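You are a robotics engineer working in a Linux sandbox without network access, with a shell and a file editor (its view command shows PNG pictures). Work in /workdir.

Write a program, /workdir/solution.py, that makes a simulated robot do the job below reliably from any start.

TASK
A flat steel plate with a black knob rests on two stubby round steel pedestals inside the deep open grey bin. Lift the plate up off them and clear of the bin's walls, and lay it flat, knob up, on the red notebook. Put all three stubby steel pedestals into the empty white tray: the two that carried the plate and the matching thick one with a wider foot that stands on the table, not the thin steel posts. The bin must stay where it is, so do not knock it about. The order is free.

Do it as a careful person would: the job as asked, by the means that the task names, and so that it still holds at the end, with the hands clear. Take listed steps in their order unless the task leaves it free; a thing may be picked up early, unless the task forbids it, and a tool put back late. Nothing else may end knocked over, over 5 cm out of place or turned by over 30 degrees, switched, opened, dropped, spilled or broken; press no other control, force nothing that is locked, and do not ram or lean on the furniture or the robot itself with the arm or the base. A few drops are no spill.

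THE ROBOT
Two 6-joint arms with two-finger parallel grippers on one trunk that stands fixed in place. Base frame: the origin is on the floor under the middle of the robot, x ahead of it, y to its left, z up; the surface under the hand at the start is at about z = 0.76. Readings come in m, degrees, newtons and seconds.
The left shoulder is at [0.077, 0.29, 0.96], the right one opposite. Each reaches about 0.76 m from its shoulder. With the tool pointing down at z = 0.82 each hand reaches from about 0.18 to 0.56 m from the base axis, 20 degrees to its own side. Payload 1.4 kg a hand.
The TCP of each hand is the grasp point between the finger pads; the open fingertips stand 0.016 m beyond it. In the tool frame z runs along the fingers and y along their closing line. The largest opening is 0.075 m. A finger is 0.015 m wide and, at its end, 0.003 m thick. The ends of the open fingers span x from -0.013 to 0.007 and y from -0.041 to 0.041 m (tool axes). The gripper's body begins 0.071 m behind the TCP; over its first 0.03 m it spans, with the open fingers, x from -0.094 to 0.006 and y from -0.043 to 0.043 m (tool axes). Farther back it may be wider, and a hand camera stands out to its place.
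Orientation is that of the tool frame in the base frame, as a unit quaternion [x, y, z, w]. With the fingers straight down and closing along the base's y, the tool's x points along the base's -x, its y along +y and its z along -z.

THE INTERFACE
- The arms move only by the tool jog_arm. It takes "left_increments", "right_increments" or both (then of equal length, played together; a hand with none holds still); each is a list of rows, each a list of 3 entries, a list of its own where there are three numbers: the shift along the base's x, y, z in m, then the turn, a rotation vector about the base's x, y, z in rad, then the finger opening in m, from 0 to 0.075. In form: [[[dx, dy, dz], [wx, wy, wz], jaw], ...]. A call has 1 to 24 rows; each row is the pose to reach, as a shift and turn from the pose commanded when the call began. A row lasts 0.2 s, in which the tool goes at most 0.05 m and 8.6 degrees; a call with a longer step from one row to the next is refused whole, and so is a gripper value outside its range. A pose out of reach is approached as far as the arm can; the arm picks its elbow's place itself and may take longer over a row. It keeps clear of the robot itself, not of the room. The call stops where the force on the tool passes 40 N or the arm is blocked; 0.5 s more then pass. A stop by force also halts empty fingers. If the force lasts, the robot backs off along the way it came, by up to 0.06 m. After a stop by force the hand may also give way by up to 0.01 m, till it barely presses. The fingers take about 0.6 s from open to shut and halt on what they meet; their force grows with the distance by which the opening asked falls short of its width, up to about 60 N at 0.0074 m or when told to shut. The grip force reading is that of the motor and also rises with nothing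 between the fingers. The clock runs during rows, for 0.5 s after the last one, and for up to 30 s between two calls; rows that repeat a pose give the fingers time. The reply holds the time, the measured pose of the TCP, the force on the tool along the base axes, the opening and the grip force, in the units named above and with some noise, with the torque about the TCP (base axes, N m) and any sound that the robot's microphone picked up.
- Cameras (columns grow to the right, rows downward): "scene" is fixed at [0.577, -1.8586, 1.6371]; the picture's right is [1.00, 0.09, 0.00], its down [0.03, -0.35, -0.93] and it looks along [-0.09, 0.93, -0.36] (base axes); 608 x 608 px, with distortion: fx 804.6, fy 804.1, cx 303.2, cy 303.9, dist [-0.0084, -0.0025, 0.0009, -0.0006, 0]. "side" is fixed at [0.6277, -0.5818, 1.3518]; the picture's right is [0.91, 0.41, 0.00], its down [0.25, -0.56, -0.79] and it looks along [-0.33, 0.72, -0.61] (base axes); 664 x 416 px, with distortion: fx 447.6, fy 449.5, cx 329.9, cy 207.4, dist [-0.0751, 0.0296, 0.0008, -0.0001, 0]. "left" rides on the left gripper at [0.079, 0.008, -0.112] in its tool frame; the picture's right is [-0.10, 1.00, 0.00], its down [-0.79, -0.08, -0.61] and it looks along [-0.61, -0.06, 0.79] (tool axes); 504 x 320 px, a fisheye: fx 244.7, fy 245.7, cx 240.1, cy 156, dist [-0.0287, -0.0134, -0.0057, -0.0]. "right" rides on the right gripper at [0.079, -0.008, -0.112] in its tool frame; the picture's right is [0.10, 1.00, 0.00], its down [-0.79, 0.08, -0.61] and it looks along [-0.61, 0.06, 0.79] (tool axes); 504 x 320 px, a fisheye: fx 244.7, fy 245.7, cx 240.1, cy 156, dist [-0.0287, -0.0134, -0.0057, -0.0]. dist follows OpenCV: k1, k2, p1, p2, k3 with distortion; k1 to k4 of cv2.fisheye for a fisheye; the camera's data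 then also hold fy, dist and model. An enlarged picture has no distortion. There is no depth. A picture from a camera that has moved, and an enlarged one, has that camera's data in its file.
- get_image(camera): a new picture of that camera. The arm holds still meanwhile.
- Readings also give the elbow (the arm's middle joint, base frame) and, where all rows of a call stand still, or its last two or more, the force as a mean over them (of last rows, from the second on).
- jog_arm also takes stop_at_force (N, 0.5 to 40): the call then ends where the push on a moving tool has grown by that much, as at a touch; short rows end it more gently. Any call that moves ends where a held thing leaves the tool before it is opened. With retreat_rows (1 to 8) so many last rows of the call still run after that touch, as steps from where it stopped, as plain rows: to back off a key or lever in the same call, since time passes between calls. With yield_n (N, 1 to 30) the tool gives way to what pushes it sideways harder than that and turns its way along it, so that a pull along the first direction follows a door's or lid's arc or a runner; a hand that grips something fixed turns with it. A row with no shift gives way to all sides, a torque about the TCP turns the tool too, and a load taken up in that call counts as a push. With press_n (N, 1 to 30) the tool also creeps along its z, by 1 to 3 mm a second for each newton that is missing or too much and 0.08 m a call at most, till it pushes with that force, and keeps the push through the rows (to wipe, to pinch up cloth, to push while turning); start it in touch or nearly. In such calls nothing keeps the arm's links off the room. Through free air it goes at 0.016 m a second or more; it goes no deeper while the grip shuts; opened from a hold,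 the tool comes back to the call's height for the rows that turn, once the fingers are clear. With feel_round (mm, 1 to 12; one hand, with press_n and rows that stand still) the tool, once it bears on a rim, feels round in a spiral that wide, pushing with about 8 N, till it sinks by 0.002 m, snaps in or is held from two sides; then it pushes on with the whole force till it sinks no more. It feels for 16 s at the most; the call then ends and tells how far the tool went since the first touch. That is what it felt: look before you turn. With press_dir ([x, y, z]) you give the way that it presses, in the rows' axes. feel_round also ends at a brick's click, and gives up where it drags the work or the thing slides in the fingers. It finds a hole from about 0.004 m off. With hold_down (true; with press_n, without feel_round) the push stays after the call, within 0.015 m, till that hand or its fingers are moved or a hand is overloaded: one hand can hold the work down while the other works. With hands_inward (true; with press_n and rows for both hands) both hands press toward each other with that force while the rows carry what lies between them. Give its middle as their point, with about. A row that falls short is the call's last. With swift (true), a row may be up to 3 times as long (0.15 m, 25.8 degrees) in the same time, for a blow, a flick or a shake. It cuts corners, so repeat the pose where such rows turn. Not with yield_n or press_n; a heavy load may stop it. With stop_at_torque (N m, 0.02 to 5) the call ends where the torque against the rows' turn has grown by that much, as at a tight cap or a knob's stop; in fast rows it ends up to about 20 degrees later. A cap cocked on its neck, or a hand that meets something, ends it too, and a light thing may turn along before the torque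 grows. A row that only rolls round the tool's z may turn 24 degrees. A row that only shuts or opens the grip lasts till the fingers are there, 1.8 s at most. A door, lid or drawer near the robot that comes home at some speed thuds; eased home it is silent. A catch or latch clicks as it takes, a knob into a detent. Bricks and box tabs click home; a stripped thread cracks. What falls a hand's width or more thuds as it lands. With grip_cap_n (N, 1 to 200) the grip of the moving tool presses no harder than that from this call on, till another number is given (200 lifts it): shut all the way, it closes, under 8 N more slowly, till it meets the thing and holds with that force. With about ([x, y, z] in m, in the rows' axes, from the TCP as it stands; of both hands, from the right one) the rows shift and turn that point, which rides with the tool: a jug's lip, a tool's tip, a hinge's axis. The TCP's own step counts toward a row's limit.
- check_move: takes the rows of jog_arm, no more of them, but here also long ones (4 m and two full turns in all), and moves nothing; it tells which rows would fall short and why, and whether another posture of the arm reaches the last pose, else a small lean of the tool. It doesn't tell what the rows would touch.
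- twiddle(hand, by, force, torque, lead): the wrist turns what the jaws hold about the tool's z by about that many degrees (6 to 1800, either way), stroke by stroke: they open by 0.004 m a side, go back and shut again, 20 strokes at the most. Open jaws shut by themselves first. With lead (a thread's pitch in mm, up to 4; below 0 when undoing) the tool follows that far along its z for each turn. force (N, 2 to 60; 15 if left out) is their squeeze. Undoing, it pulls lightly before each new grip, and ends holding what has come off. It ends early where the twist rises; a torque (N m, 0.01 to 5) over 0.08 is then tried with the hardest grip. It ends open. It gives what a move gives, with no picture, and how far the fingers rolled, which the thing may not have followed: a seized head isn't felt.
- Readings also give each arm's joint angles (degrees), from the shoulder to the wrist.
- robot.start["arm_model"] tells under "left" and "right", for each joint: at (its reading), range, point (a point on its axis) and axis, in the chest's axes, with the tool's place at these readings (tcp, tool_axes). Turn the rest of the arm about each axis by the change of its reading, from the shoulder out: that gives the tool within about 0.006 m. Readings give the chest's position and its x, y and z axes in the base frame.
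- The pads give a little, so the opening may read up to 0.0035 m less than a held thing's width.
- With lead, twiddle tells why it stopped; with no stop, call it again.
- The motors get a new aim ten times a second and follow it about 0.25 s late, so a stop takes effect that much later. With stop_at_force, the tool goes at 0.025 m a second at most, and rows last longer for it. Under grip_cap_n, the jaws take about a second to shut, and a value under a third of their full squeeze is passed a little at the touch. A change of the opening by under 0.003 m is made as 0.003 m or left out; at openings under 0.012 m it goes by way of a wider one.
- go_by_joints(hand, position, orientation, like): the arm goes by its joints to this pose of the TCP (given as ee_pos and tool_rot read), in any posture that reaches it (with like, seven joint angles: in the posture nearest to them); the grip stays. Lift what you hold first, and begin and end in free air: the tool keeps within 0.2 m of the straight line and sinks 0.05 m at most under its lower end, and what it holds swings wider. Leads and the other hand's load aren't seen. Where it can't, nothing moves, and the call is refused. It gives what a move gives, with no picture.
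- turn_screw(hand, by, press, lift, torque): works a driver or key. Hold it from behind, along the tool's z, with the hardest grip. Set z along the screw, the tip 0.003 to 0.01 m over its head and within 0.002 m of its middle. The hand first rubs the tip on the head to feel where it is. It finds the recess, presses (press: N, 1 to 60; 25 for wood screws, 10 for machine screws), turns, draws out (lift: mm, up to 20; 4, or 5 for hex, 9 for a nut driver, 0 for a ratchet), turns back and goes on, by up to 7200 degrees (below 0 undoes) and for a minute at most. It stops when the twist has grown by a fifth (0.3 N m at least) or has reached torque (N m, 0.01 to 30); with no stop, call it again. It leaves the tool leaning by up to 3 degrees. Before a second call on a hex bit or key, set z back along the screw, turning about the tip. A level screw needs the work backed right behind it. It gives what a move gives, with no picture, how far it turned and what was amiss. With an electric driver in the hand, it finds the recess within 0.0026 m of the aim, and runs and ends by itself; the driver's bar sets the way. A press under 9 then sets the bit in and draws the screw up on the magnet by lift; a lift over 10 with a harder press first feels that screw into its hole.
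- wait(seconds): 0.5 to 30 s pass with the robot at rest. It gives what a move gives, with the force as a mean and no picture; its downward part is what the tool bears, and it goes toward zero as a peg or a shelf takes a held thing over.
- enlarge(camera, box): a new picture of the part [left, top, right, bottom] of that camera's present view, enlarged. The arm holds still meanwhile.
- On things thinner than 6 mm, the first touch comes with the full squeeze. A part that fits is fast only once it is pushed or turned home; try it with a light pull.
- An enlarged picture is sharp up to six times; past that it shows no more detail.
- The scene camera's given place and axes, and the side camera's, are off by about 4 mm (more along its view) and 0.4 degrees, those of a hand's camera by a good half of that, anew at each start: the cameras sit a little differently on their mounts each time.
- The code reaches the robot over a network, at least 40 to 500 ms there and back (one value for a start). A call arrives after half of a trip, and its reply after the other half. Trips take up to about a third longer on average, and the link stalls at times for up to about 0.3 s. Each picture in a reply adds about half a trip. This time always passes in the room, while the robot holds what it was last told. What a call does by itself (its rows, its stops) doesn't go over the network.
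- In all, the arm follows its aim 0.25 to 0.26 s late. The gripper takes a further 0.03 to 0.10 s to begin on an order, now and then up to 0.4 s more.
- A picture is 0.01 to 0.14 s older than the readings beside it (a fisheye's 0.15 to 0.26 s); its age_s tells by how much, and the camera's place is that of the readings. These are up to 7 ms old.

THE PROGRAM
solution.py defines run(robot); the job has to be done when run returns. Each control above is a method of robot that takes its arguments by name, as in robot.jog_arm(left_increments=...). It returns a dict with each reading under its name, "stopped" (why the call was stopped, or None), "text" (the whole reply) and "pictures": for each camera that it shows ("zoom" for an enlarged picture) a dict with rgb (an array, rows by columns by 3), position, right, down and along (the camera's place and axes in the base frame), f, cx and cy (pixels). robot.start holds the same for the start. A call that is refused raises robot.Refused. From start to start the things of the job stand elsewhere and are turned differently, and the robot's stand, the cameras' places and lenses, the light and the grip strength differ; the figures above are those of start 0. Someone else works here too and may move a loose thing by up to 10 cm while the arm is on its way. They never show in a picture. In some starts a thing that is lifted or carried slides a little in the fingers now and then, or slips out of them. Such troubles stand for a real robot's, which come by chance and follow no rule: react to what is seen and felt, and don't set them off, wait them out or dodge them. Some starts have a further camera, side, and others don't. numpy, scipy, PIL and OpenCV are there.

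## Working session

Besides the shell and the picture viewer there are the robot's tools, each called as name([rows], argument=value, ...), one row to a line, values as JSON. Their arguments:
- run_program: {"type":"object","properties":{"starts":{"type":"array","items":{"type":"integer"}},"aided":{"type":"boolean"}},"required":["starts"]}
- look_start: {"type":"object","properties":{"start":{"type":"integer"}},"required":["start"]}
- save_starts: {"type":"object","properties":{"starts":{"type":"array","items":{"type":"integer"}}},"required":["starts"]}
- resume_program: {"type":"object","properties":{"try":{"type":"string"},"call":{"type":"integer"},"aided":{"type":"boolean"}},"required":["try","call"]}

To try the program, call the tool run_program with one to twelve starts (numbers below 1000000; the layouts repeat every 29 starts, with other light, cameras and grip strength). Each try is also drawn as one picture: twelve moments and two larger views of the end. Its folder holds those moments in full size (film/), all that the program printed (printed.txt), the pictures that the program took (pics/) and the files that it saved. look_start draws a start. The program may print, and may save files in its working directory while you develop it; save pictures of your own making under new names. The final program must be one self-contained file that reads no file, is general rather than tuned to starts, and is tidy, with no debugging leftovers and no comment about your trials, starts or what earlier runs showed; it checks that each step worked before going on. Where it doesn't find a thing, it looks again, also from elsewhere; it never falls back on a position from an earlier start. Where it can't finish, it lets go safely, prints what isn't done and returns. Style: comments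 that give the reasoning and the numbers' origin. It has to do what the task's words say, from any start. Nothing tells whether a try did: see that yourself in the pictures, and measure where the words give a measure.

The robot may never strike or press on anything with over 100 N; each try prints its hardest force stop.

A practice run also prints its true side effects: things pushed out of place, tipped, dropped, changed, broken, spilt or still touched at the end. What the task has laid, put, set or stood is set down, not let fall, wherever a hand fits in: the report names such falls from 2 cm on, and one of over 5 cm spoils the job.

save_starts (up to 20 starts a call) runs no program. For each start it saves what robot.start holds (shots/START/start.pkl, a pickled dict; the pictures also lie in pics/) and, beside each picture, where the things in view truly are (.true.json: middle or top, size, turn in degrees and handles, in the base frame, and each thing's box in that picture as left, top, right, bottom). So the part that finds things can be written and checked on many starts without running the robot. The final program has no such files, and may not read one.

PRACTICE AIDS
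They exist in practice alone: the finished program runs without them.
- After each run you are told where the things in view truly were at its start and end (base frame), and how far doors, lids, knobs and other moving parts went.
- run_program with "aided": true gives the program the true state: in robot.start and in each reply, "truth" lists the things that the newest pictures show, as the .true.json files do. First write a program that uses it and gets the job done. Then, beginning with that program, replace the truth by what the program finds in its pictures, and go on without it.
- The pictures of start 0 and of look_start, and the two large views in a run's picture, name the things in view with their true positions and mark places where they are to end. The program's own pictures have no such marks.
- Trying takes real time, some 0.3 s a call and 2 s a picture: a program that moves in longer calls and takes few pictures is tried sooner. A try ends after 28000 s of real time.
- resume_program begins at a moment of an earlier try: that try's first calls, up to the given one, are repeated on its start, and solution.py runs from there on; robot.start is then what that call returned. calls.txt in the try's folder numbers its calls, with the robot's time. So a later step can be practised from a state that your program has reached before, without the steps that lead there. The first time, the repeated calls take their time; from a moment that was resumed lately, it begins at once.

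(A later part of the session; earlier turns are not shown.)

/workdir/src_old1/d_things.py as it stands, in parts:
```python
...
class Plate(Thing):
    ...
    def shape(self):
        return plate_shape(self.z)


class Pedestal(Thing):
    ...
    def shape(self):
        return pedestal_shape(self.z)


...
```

run_program(starts=[154,155,156,157,158,159,160,161,162,163])

```text
start 154: the program ran to its end; ended at 556 s after 360 calls; force stops 0; side effects: none; picture: runs/028_start154/film.png
truly, at the start (base frame, m): bath lid middle [0.45, -0.205, 0.816], turned -90.0 degrees; notebook middle [0.381, 0.279, 0.766], turned -90.0 degrees; drying tray top [0.452, -0.01, 0.761], turned 0.0 degrees; tall pedestal middle [0.317, -0.109, 0.779], turned 31.0 degrees; parts bin middle [0.45, -0.2, 0.822], turned 0.0 degrees; drying tray middle [0.452, -0.01, 0.769], turned 0.0 degrees; lid middle [0.635, 0.185, 0.943], turned -90.0 degrees; long optical post middle [0.61, -0.22, 0.803], turned -90.0 degrees; short optical post middle [0.61, -0.26, 0.791], turned -90.0 degrees; lid middle [0.62, 0.01, 0.81], turned -90.0 degrees; deionised water bottle middle [0.635, 0.185, 0.854], turned -90.0 degrees; lab beaker middle [0.635, 0.09, 0.807], turned -90.0 degrees; post rack middle [0.61, -0.28, 0.773], turned -90.0 degrees; crystal jar middle [0.62, 0.01, 0.786], turned -90.0 degrees; thumbscrew middle [0.608, -0.113, 0.775], turned -90.0 degrees; upper mirror knob middle [0.617, -0.432, 0.862], turned to 0.0 degrees (shut 0.0, open 120.0)
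truly, at the end (base frame, m): bath lid middle [0.383, 0.277, 0.787], turned -180.0 degrees; notebook middle [0.381, 0.279, 0.766], turned -90.0 degrees; tall pedestal middle [0.41, -0.011, 0.783], turned 180.0 degrees; drying tray top [0.452, -0.01, 0.761], turned 0.0 degrees; tall pedestal middle [0.453, -0.011, 0.783], turned -164.0 degrees; tall pedestal middle [0.501, -0.013, 0.783], turned 113.0 degrees; upper mirror knob middle [0.617, -0.432, 0.862], turned to 0.0 degrees (shut 0.0, open 120.0); parts bin middle [0.45, -0.2, 0.822], turned 0.0 degrees; cured mirror middle [0.583, -0.6, 0.768], turned -98.0 degrees; lower mirror knob middle [0.641, -0.408, 0.828], turned to 0.0 degrees (shut 0.0, open 120.0)
truly, parts that move: upper mirror knob turns from 0 (shut) to 120 (open) degrees: 0 at the start, 0 to 0 on the way, 0 at the end; lower mirror knob turns from 0 (shut) to 120 (open) degrees: 0 at the start, 0 to 0 on the way, 0 at the end; waveplate lever turns from 0 (shut) to 46 (open) degrees: -0 at the start, -0 to -0 on the way, -0 at the end
Done: the plate lies on the notebook and three pedestals are in the tray.

start 155: the program ran to its end; ended at 438 s after 296 calls; force stops 0; side effects: none; picture: runs/028_start155/film.png
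truly, at the start (base frame, m): bath lid middle [0.5, -0.155, 0.816], turned -90.0 degrees; notebook middle [0.45, 0.247, 0.766], turned 131.0 degrees; drying tray top [0.51, 0.05, 0.761], turned 0.0 degrees; tall pedestal middle [0.375, 0.068, 0.779], turned 57.0 degrees; parts bin middle [0.5, -0.15, 0.822], turned 0.0 degrees; drying tray middle [0.51, 0.05, 0.769], turned 0.0 degrees; long optical post middle [0.66, -0.17, 0.803], turned -90.0 degrees; short optical post middle [0.66, -0.21, 0.791], turned -90.0 degrees; post rack middle [0.66, -0.23, 0.773], turned -90.0 degrees; lid middle [0.67, 0.06, 0.81], turned -90.0 degrees; upper mirror knob middle [0.667, -0.382, 0.862], turned to 0.0 degrees (shut 0.0, open 120.0); lid middle [0.685, 0.235, 0.943], turned -90.0 degrees; thumbscrew middle [0.658, -0.063, 0.775], turned -90.0 degrees; crystal jar middle [0.67, 0.06, 0.786], turned -90.0 degrees; lab beaker middle [0.685, 0.14, 0.807], turned -90.0 degrees; thumbscrew middle [0.658, -0.017, 0.775], turned -90.0 degrees
truly, at the end (base frame, m): bath lid middle [0.451, 0.25, 0.787], turned -134.0 degrees; notebook middle [0.45, 0.247, 0.766], turned 131.0 degrees; tall pedestal middle [0.469, 0.041, 0.783], turned -169.0 degrees; drying tray top [0.51, 0.05, 0.761], turned 0.0 degrees; tall pedestal middle [0.513, 0.05, 0.783], turned -160.0 degrees; tall pedestal middle [0.558, 0.048, 0.783], turned 92.0 degrees; upper mirror knob middle [0.667, -0.382, 0.862], turned to 0.0 degrees (shut 0.0, open 120.0); parts bin middle [0.5, -0.15, 0.822], turned 0.0 degrees; cured mirror middle [0.633, -0.55, 0.768], turned -98.0 degrees
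truly, parts that move: upper mirror knob turns from 0 (shut) to 120 (open) degrees: 0 at the start, 0 to 0 on the way, 0 at the end; lower mirror knob turns from 0 (shut) to 120 (open) degrees: 0 at the start, 0 to 0 on the way, 0 at the end
Done: the plate lies on the notebook and three pedestals are in the tray.

start 156: the program ran to its end; ended at 737 s after 434 calls; force stops 0; side effects: none; picture: runs/028_start156/film.png
truly, at the start (base frame, m): bath lid middle [0.5, -0.205, 0.816], turned -90.0 degrees; notebook middle [0.504, 0.279, 0.766], turned -128.0 degrees; drying tray top [0.51, 0.0, 0.761], turned 0.0 degrees; tall pedestal middle [0.384, -0.035, 0.779], turned 87.0 degrees; drying tray middle [0.51, 0.0, 0.769], turned 0.0 degrees; parts bin middle [0.5, -0.2, 0.822], turned 0.0 degrees; lid middle [0.685, 0.185, 0.943], turned -90.0 degrees; upper mirror knob middle [0.667, -0.432, 0.862], turned to 0.0 degrees (shut 0.0, open 120.0); cured mirror middle [0.633, -0.6, 0.768], turned -98.0 degrees; lid middle [0.67, 0.01, 0.81], turned -90.0 degrees
truly, at the end (base frame, m): bath lid middle [0.507, 0.275, 0.787], turned 145.0 degrees; notebook middle [0.504, 0.279, 0.766], turned -128.0 degrees; tall pedestal middle [0.513, 0.002, 0.783], turned -155.0 degrees; drying tray top [0.51, 0.0, 0.761], turned 0.0 degrees; tall pedestal middle [0.557, -0.002, 0.783], turned 74.0 degrees; tall pedestal middle [0.468, 0.003, 0.783], turned 52.0 degrees; parts bin middle [0.5, -0.2, 0.822], turned 0.0 degrees; upper mirror knob middle [0.667, -0.432, 0.862], turned to 0.0 degrees (shut 0.0, open 120.0)
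truly, parts that move: upper mirror knob turns from 0 (shut) to 120 (open) degrees: 0 at the start, 0 to 0 on the way, 0 at the end; lower mirror knob turns from 0 (shut) to 120 (open) degrees: 0 at the start, 0 to 0 on the way, 0 at the end
Trouble: the pedestal is no longer there.
Done: the plate lies on the notebook and three pedestals are in the tray.

start 157: the program ran to its end; ended at 505 s after 342 calls; force stops 0; side effects: none; picture: runs/028_start157/film.png
truly, at the start (base frame, m): bath lid middle [0.55, -0.205, 0.816], turned -90.0 degrees; notebook middle [0.503, 0.284, 0.766], turned 76.0 degrees; drying tray top [0.567, 0.029, 0.761], turned -123.0 degrees; tall pedestal middle [0.438, 0.053, 0.779], turned 54.0 degrees; drying tray middle [0.567, 0.029, 0.769], turned -123.0 degrees; parts bin middle [0.55, -0.2, 0.822], turned 0.0 degrees; lid middle [0.735, 0.185, 0.943], turned -90.0 degrees
truly, at the end (base frame, m): bath lid middle [0.51, 0.286, 0.787], turned -14.0 degrees; notebook middle [0.503, 0.284, 0.766], turned 76.0 degrees; tall pedestal middle [0.539, -0.003, 0.783], turned -135.0 degrees; drying tray top [0.567, 0.029, 0.761], turned -123.0 degrees; tall pedestal middle [0.57, 0.031, 0.783], turned -150.0 degrees; tall pedestal middle [0.605, 0.065, 0.783], turned 44.0 degrees; parts bin middle [0.55, -0.2, 0.822], turned 0.0 degrees
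truly, parts that move: upper mirror knob turns from 0 (shut) to 120 (open) degrees: 0 at the start, 0 to 0 on the way, 0 at the end; lower mirror knob turns from 0 (shut) to 120 (open) degrees: 0 at the start, 0 to 0 on the way, 0 at the end
Done: the plate lies on the notebook and three pedestals are in the tray.

start 158: the program ran to its end; ended at 596 s after 341 calls; force stops 0; side effects: none; picture: runs/028_start158/film.png
truly, at the start (base frame, m): bath lid middle [0.5, -0.205, 0.816], turned -90.0 degrees; notebook middle [0.441, 0.305, 0.766], turned -176.0 degrees; drying tray top [0.501, 0.002, 0.761], turned -177.0 degrees; tall pedestal middle [0.382, -0.056, 0.779], turned 9.0 degrees; drying tray middle [0.501, 0.002, 0.769], turned -177.0 degrees; lid middle [0.685, 0.185, 0.943], turned -90.0 degrees; parts bin middle [0.5, -0.2, 0.822], turned 0.0 degrees; deionised water bottle middle [0.685, 0.185, 0.854], turned -90.0 degrees; lid middle [0.67, 0.01, 0.81], turned -90.0 degrees; lab beaker middle [0.685, 0.09, 0.807], turned -90.0 degrees; crystal jar middle [0.67, 0.01, 0.786], turned -90.0 degrees; thumbscrew middle [0.658, -0.067, 0.775], turned -90.0 degrees; upper mirror knob middle [0.667, -0.432, 0.862], turned to 0.0 degrees (shut 0.0, open 120.0)
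truly, at the end (base frame, m): bath lid middle [0.443, 0.302, 0.787], turned 95.0 degrees; notebook middle [0.441, 0.305, 0.766], turned -176.0 degrees; tall pedestal middle [0.456, 0.002, 0.783], turned -170.0 degrees; drying tray top [0.501, 0.002, 0.761], turned -177.0 degrees; tall pedestal middle [0.502, 0.003, 0.783], turned -160.0 degrees; tall pedestal middle [0.549, 0.001, 0.783], turned 44.0 degrees; parts bin middle [0.5, -0.2, 0.822], turned 0.0 degrees; upper mirror knob middle [0.667, -0.432, 0.862], turned to 0.0 degrees (shut 0.0, open 120.0)
truly, parts that move: upper mirror knob turns from 0 (shut) to 120 (open) degrees: 0 at the start, 0 to 0 on the way, 0 at the end; lower mirror knob turns from 0 (shut) to 120 (open) degrees: 0 at the start, 0 to 0 on the way, 0 at the end
Done: the plate lies on the notebook and three pedestals are in the tray.

start 159: the program ran to its end; ended at 1512 s after 715 calls; force stops 0; side effects: none; picture: runs/028_start159/film.png
truly, at the start (base frame, m): bath lid middle [0.5, -0.105, 0.816], turned -90.0 degrees; notebook middle [0.465, 0.345, 0.766], turned 120.0 degrees; drying tray top [0.516, 0.124, 0.761], turned 33.0 degrees; tall pedestal middle [0.385, 0.149, 0.779], turned 130.0 degrees; drying tray middle [0.516, 0.124, 0.769], turned 33.0 degrees; parts bin middle [0.5, -0.1, 0.822], turned 0.0 degrees; lid middle [0.67, 0.11, 0.81], turned -90.0 degrees; lid middle [0.685, 0.285, 0.943], turned -90.0 degrees; crystal jar middle [0.67, 0.11, 0.786], turned -90.0 degrees; cured mirror middle [0.633, -0.5, 0.768], turned -98.0 degrees; thumbscrew middle [0.658, 0.033, 0.775], turned -90.0 degrees; lab beaker middle [0.685, 0.19, 0.807], turned -90.0 degrees; upper mirror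 knob middle [0.667, -0.332, 0.862], turned to 0.0 degrees (shut 0.0, open 120.0); deionised water bottle middle [0.685, 0.285, 0.854], turned -90.0 degrees; thumbscrew middle [0.658, -0.013, 0.775], turned -90.0 degrees; screw tray middle [0.67, 0.0, 0.771], turned -90.0 degrees
truly, at the end (base frame, m): bath lid middle [0.467, 0.346, 0.787], turned -151.0 degrees; notebook middle [0.465, 0.345, 0.766], turned 120.0 degrees; tall pedestal middle [0.48, 0.101, 0.783], turned -140.0 degrees; drying tray top [0.517, 0.124, 0.761], turned 33.0 degrees; tall pedestal middle [0.549, 0.154, 0.778], turned 149.0 degrees; tall pedestal middle [0.525, 0.115, 0.783], turned 144.0 degrees
truly, parts that move: upper mirror knob turns from 0 (shut) to 120 (open) degrees: 0 at the start, 0 to 0 on the way, 0 at the end; lower mirror knob turns from 0 (shut) to 120 (open) degrees: 0 at the start, 0 to 0 on the way, 0 at the end
Trouble: the right arm stopped in row 2 (right hand): the held thing left the tool; the commanded pose is now the measured one.
Trouble: the pedestal is no longer there.
Done: the plate lies on the notebook and three pedestals are in the tray.

start 160: the program ran to its end; ended at 530 s after 345 calls; force stops 0; side effects: none; picture: runs/028_start160/film.png
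truly, at the start (base frame, m): bath lid middle [0.45, -0.205, 0.816], turned -90.0 degrees; notebook middle [0.436, 0.226, 0.766], turned 78.0 degrees; drying tray top [0.46, 0.0, 0.761], turned 0.0 degrees; tall pedestal middle [0.344, 0.049, 0.779], turned 132.0 degrees; parts bin middle [0.45, -0.2, 0.822], turned 0.0 degrees; drying tray middle [0.46, 0.0, 0.769], turned 0.0 degrees; long optical post middle [0.61, -0.22, 0.803], turned -90.0 degrees; short optical post middle [0.61, -0.26, 0.791], turned -90.0 degrees; post rack middle [0.61, -0.28, 0.773], turned -90.0 degrees; thumbscrew middle [0.608, -0.113, 0.775], turned -90.0 degrees; upper mirror knob middle [0.617, -0.432, 0.862], turned to 0.0 degrees (shut 0.0, open 120.0); lid middle [0.635, 0.185, 0.943], turned -90.0 degrees; thumbscrew middle [0.632, -0.136, 0.775], turned -90.0 degrees; thumbscrew middle [0.608, -0.067, 0.775], turned -90.0 degrees; screw tray middle [0.62, -0.1, 0.771], turned -90.0 degrees; thumbscrew middle [0.632, -0.09, 0.775], turned -90.0 degrees
truly, at the end (base frame, m): bath lid middle [0.442, 0.228, 0.787], turned 170.0 degrees; notebook middle [0.436, 0.226, 0.766], turned 78.0 degrees; tall pedestal middle [0.419, 0.001, 0.783], turned -180.0 degrees; drying tray top [0.46, 0.0, 0.761], turned 0.0 degrees; tall pedestal middle [0.462, 0.001, 0.783], turned -165.0 degrees; tall pedestal middle [0.511, -0.004, 0.783], turned 152.0 degrees; parts bin middle [0.45, -0.2, 0.822], turned 0.0 degrees; upper mirror knob middle [0.617, -0.432, 0.862], turned to 0.0 degrees (shut 0.0, open 120.0); cured mirror middle [0.583, -0.6, 0.768], turned -98.0 degrees; lower mirror knob middle [0.641, -0.408, 0.828], turned to 0.0 degrees (shut 0.0, open 120.0)
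truly, parts that move: upper mirror knob turns from 0 (shut) to 120 (open) degrees: 0 at the start, 0 to 0 on the way, 0 at the end; lower mirror knob turns from 0 (shut) to 120 (open) degrees: 0 at the start, 0 to 0 on the way, 0 at the end
Done: the plate lies on the notebook and three pedestals are in the tray.

start 161: the program ran to its end; ended at 609 s after 382 calls; force stops 0; side effects: none; picture: runs/028_start161/film.png
truly, at the start (base frame, m): bath lid middle [0.55, -0.155, 0.816], turned -90.0 degrees; notebook middle [0.537, 0.318, 0.766], turned 38.0 degrees; drying tray top [0.497, 0.092, 0.761], turned -174.0 degrees; tall pedestal middle [0.424, -0.022, 0.779], turned -89.0 degrees; drying tray middle [0.497, 0.092, 0.769], turned -174.0 degrees; parts bin middle [0.55, -0.15, 0.822], turned 0.0 degrees
truly, at the end (base frame, m): bath lid middle [0.541, 0.32, 0.787], turned -50.0 degrees; notebook middle [0.537, 0.318, 0.766], turned 38.0 degrees; tall pedestal middle [0.455, 0.089, 0.783], turned -163.0 degrees; drying tray top [0.497, 0.092, 0.761], turned -174.0 degrees; tall pedestal middle [0.504, 0.082, 0.783], turned -116.0 degrees; tall pedestal middle [0.547, 0.112, 0.783], turned -57.0 degrees
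truly, parts that move: upper mirror knob turns from 0 (shut) to 120 (open) degrees: 0 at the start, 0 to 0 on the way, 0 at the end; lower mirror knob turns from 0 (shut) to 120 (open) degrees: 0 at the start, 0 to 0 on the way, 0 at the end
Trouble: the pedestal is no longer there.
Done: the plate lies on the notebook and three pedestals are in the tray.

start 162: the program ran to its end; ended at 671 s after 386 calls; force stops 0; side effects: none; picture: runs/028_start162/film.png
truly, at the start (base frame, m): bath lid middle [0.55, -0.205, 0.816], turned -90.0 degrees; notebook middle [0.524, 0.226, 0.766], turned 179.0 degrees; drying tray top [0.56, 0.0, 0.761], turned 0.0 degrees; tall pedestal middle [0.413, 0.094, 0.779], turned -3.0 degrees; drying tray middle [0.56, 0.0, 0.769], turned 0.0 degrees; lid middle [0.735, 0.185, 0.943], turned -90.0 degrees; parts bin middle [0.55, -0.2, 0.822], turned 0.0 degrees
truly, at the end (base frame, m): bath lid middle [0.525, 0.222, 0.787], turned -90.0 degrees; notebook middle [0.524, 0.226, 0.766], turned 179.0 degrees; tall pedestal middle [0.563, 0.003, 0.783], turned -150.0 degrees; drying tray top [0.56, 0.0, 0.761], turned 0.0 degrees; tall pedestal middle [0.606, 0.013, 0.783], turned -175.0 degrees; tall pedestal middle [0.518, -0.006, 0.783], turned -37.0 degrees; parts bin middle [0.55, -0.2, 0.822], turned 0.0 degrees
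truly, parts that move: upper mirror knob turns from 0 (shut) to 120 (open) degrees: 0 at the start, 0 to 0 on the way, 0 at the end; lower mirror knob turns from 0 (shut) to 120 (open) degrees: 0 at the start, 0 to 0 on the way, 0 at the end
Trouble: the fingers missed the pedestal.
Done: the plate lies on the notebook and three pedestals are in the tray.

start 163: the program ran to its end; ended at 432 s after 283 calls; force stops 0; side effects: none; picture: runs/028_start163/film.png
truly, at the start (base frame, m): bath lid middle [0.45, -0.105, 0.816], turned -90.0 degrees; notebook middle [0.395, 0.32, 0.766], turned -23.0 degrees; drying tray top [0.46, 0.1, 0.761], turned 0.0 degrees; tall pedestal middle [0.318, 0.116, 0.779], turned -90.0 degrees; drying tray middle [0.46, 0.1, 0.769], turned 0.0 degrees; lid middle [0.635, 0.285, 0.943], turned -90.0 degrees; lid middle [0.62, 0.11, 0.81], turned -90.0 degrees; deionised water bottle middle [0.635, 0.285, 0.854], turned -90.0 degrees; lab beaker middle [0.635, 0.19, 0.807], turned -90.0 degrees; crystal jar middle [0.62, 0.11, 0.786], turned -90.0 degrees; parts bin middle [0.45, -0.1, 0.822], turned 0.0 degrees; doubling crystal middle [0.62, 0.11, 0.769], turned -70.0 degrees; cured mirror middle [0.583, -0.5, 0.768], turned -98.0 degrees; upper mirror knob middle [0.617, -0.332, 0.862], turned to 0.0 degrees (shut 0.0, open 120.0); thumbscrew middle [0.608, 0.033, 0.775], turned -90.0 degrees; thumbscrew middle [0.608, -0.013, 0.775], turned -90.0 degrees
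truly, at the end (base frame, m): bath lid middle [0.404, 0.317, 0.787], turned -112.0 degrees; notebook middle [0.395, 0.32, 0.766], turned -23.0 degrees; tall pedestal middle [0.419, 0.094, 0.783], turned -170.0 degrees; drying tray top [0.46, 0.1, 0.761], turned 0.0 degrees; tall pedestal middle [0.461, 0.1, 0.783], turned -160.0 degrees; tall pedestal middle [0.508, 0.1, 0.783], turned -40.0 degrees; cured mirror middle [0.583, -0.5, 0.768], turned -98.0 degrees; upper mirror knob middle [0.617, -0.332, 0.862], turned to 0.0 degrees (shut 0.0, open 120.0); lid middle [0.635, 0.285, 0.943], turned -90.0 degrees; hex key middle [0.585, -0.64, 0.762], turned -90.0 degrees; waveplate lever middle [0.663, -0.529, 0.854], turned to -0.0 degrees (shut 0.0, open 46.0)
truly, parts that move: upper mirror knob turns from 0 (shut) to 120 (open) degrees: 0 at the start, 0 to 0 on the way, 0 at the end; waveplate lever turns from 0 (shut) to 46 (open) degrees: -0 at the start, -0 to -0 on the way, -0 at the end; lower mirror knob turns from 0 (shut) to 120 (open) degrees: 0 at the start, 0 to 0 on the way, 0 at the end
Done: the plate lies on the notebook and three pedestals are in the tray.
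```

View /workdir/runs/028_start159/film.png

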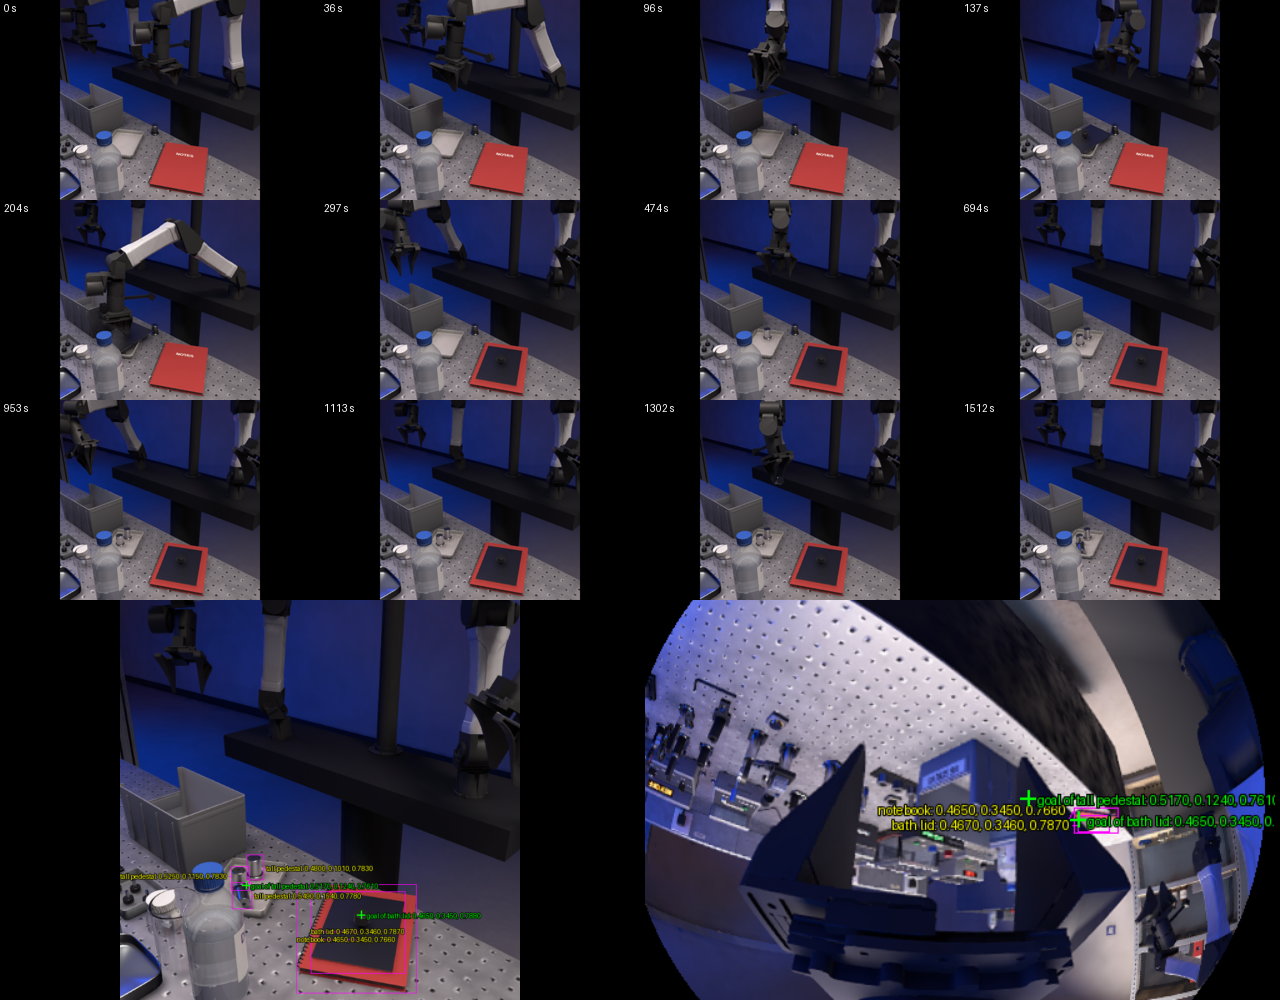

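```bash
cd /workdir; cp solution.py good_028.py; cmp solution.py runs/028_start159/solution.py && echo same; python3 - <<'E'
import numpy as np
# end states as reported: plate, notebook (x, y, turn), tray (x, y, turn), pedestals
R={154:((.383,.277),(.381,.279),(.452,-.01,0),[(.41,-.011),(.453,-.011),(.501,-.013)]),
155:((.451,.25),(.45,.247),(.51,.05,0),[(.469,.041),(.513,.05),(.558,.048)]),
156:((.507,.275),(.504,.279),(.51,0,0),[(.513,.002),(.557,-.002),(.468,.003)]),
157:((.51,.286),(.503,.284),(.567,.029,-123),[(.539,-.003),(.57,.031),(.605,.065)]),
158:((.443,.302),(.441,.305),(.501,.002,-177),[(.456,.002),(.502,.003),(.549,.001)]),
159:((.467,.346),(.465,.345),(.517,.124,33),[(.48,.101),(.549,.154),(.525,.115)]),
160:((.442,.228),(.436,.226),(.46,0,0),[(.419,.001),(.462,.001),(.511,-.004)]),
161:((.541,.32),(.537,.318),(.497,.092,-174),[(.455,.089),(.504,.082),(.547,.112)]),
162:((.525,.222),(.524,.226),(.56,0,0),[(.563,.003),(.606,.013),(.518,-.006)]),
163:((.404,.317),(.395,.32),(.46,.1,0),[(.419,.094),(.461,.1),(.508,.1)])}
for k,(p,b,t,P) in R.items():
    z=[(complex(*q)-complex(*t[:2]))*np.exp(-1j*np.radians(t[2])) for q in P]
    print(k,'plate off %.0f mm'%(1e3*np.hypot(*np.subtract(p,b))),'least room to the rim %.0f mm'%(1e3*min(min(.074-abs(w.real),.054-abs(w.imag)) for w in z)))
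E
head -5 runs/028_start159/calls.txt | cut -c1-220; ls runs/028_start159/pics | wc -l; grep -n -i "thud\|sound\|left the tool" runs/028_start15[4-9]/calls.txt runs/028_start16*/calls.txt | cut -c1-200 | head
```

```text
same
154 plate off 3 mm least room to the rim 25 mm
155 plate off 3 mm least room to the rim 26 mm
156 plate off 5 mm least room to the rim 27 mm
157 plate off 7 mm least room to the rim 23 mm
158 plate off 4 mm least room to the rim 26 mm
159 plate off 2 mm least room to the rim 30 mm
160 plate off 6 mm least room to the rim 23 mm
161 plate off 4 mm least room to the rim 22 mm
162 plate off 4 mm least room to the rim 28 mm
163 plate off 9 mm least room to the rim 26 mm
1 3.6 s jog_arm
2 6.9 s jog_arm
3 7.3 s get_image
4 12.6 s jog_arm
5 13.0 s get_image
446
```

```bash
cd /workdir; ls runs/028_start159/film; python3 - <<'E'
import cv2,numpy as np,glob
tiles=[]
for d in sorted(glob.glob('runs/028_start*')):
    F=sorted(glob.glob(d+'/film/*.png'))
    F=[f for f in F if cv2.imread(f).shape==cv2.imread(F[0]).shape]
    a,b=cv2.imread(F[0]),cv2.imread(F[-1])
    m=cv2.addWeighted(a,.5,b,.5,0)
    t=cv2.resize(np.hstack([b,m]),None,fx=320/b.shape[1],fy=320/b.shape[1],interpolation=cv2.INTER_AREA)
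    t=cv2.copyMakeBorder(t,0,max(0,320-t.shape[0]),0,0,cv2.BORDER_CONSTANT)[:320,:640]
    cv2.putText(t,d[-3:],(4,18),0,.6,(0,255,255),2);tiles.append(t)
cv2.imwrite('v/ends028.png',np.vstack([np.hstack(tiles[i:i+2]) for i in range(0,10,2)]))
E
```

```text
00_0s.png
01_36s.png
02_96s.png
03_137s.png
04_204s.png
05_297s.png
06_474s.png
07_694s.png
08_953s.png
09_1113s.png
10_1302s.png
11_1512s.png
```

View /workdir/v/ends028.png

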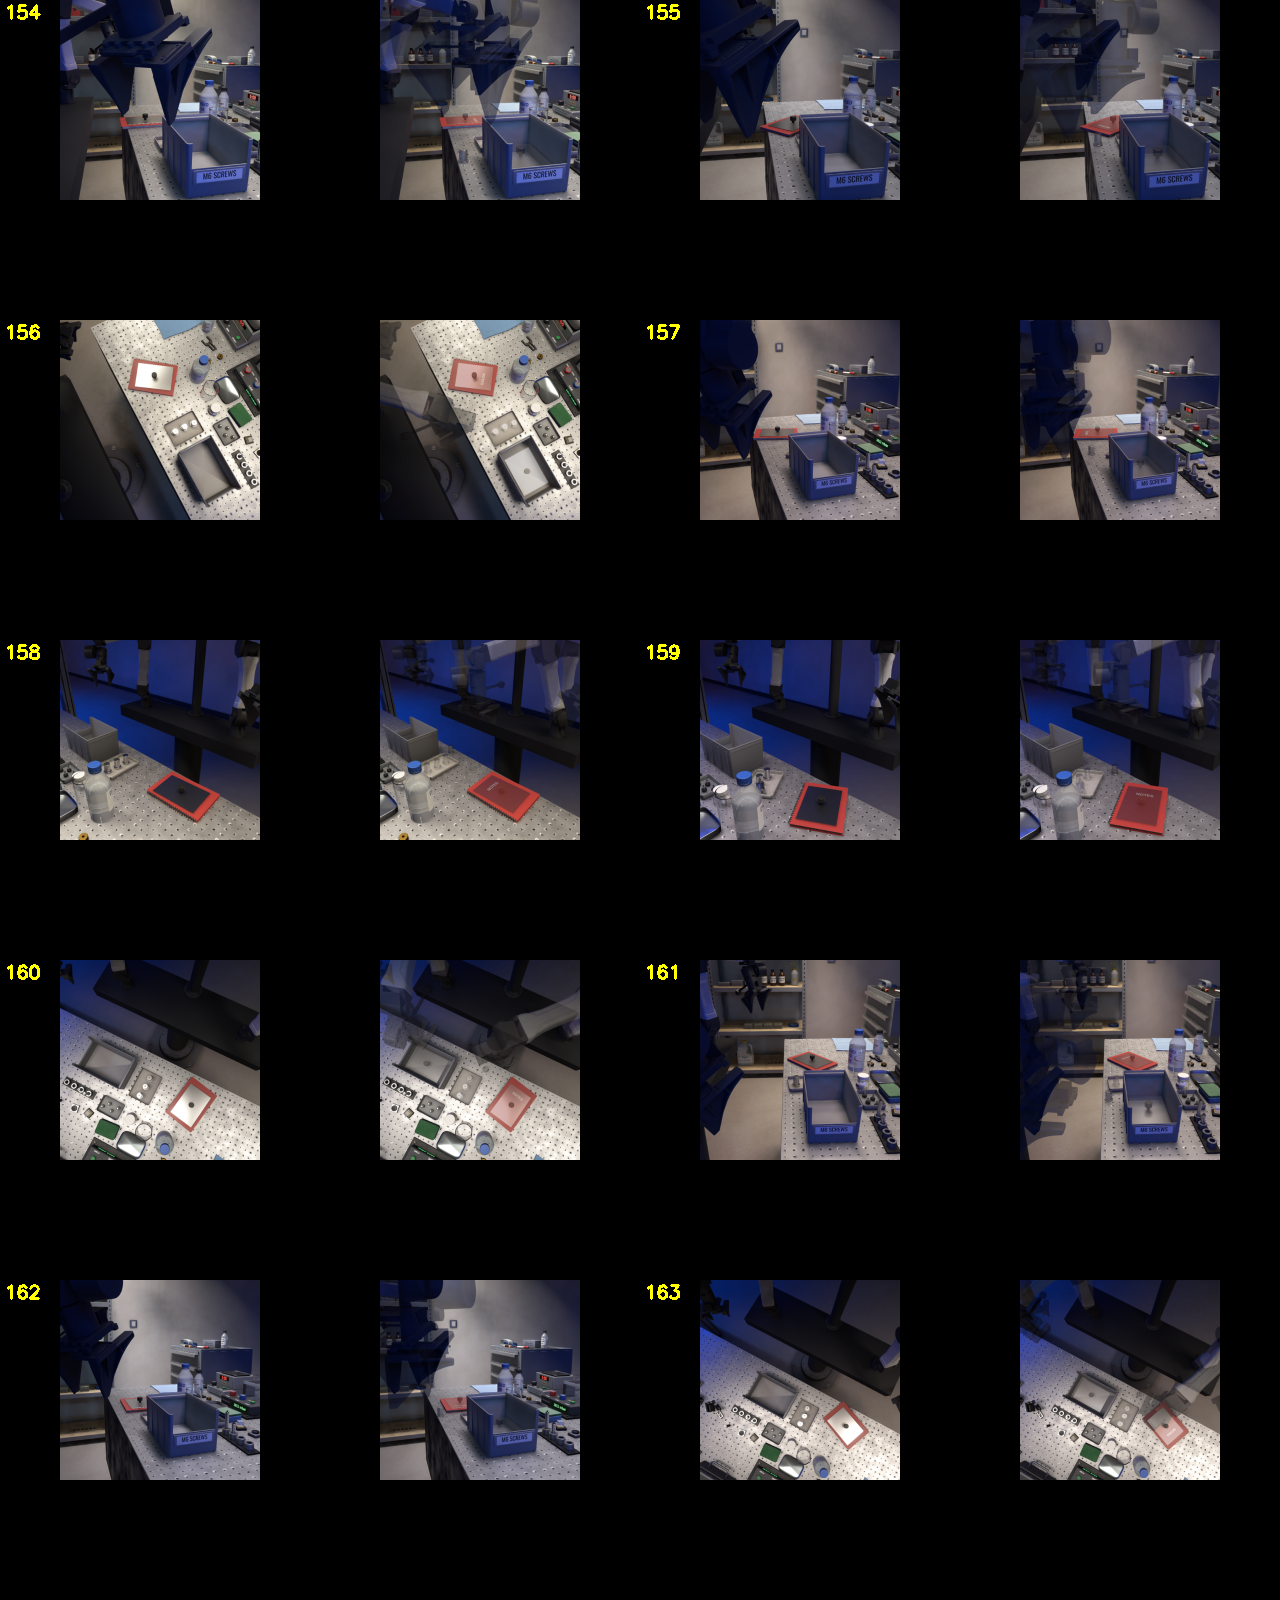

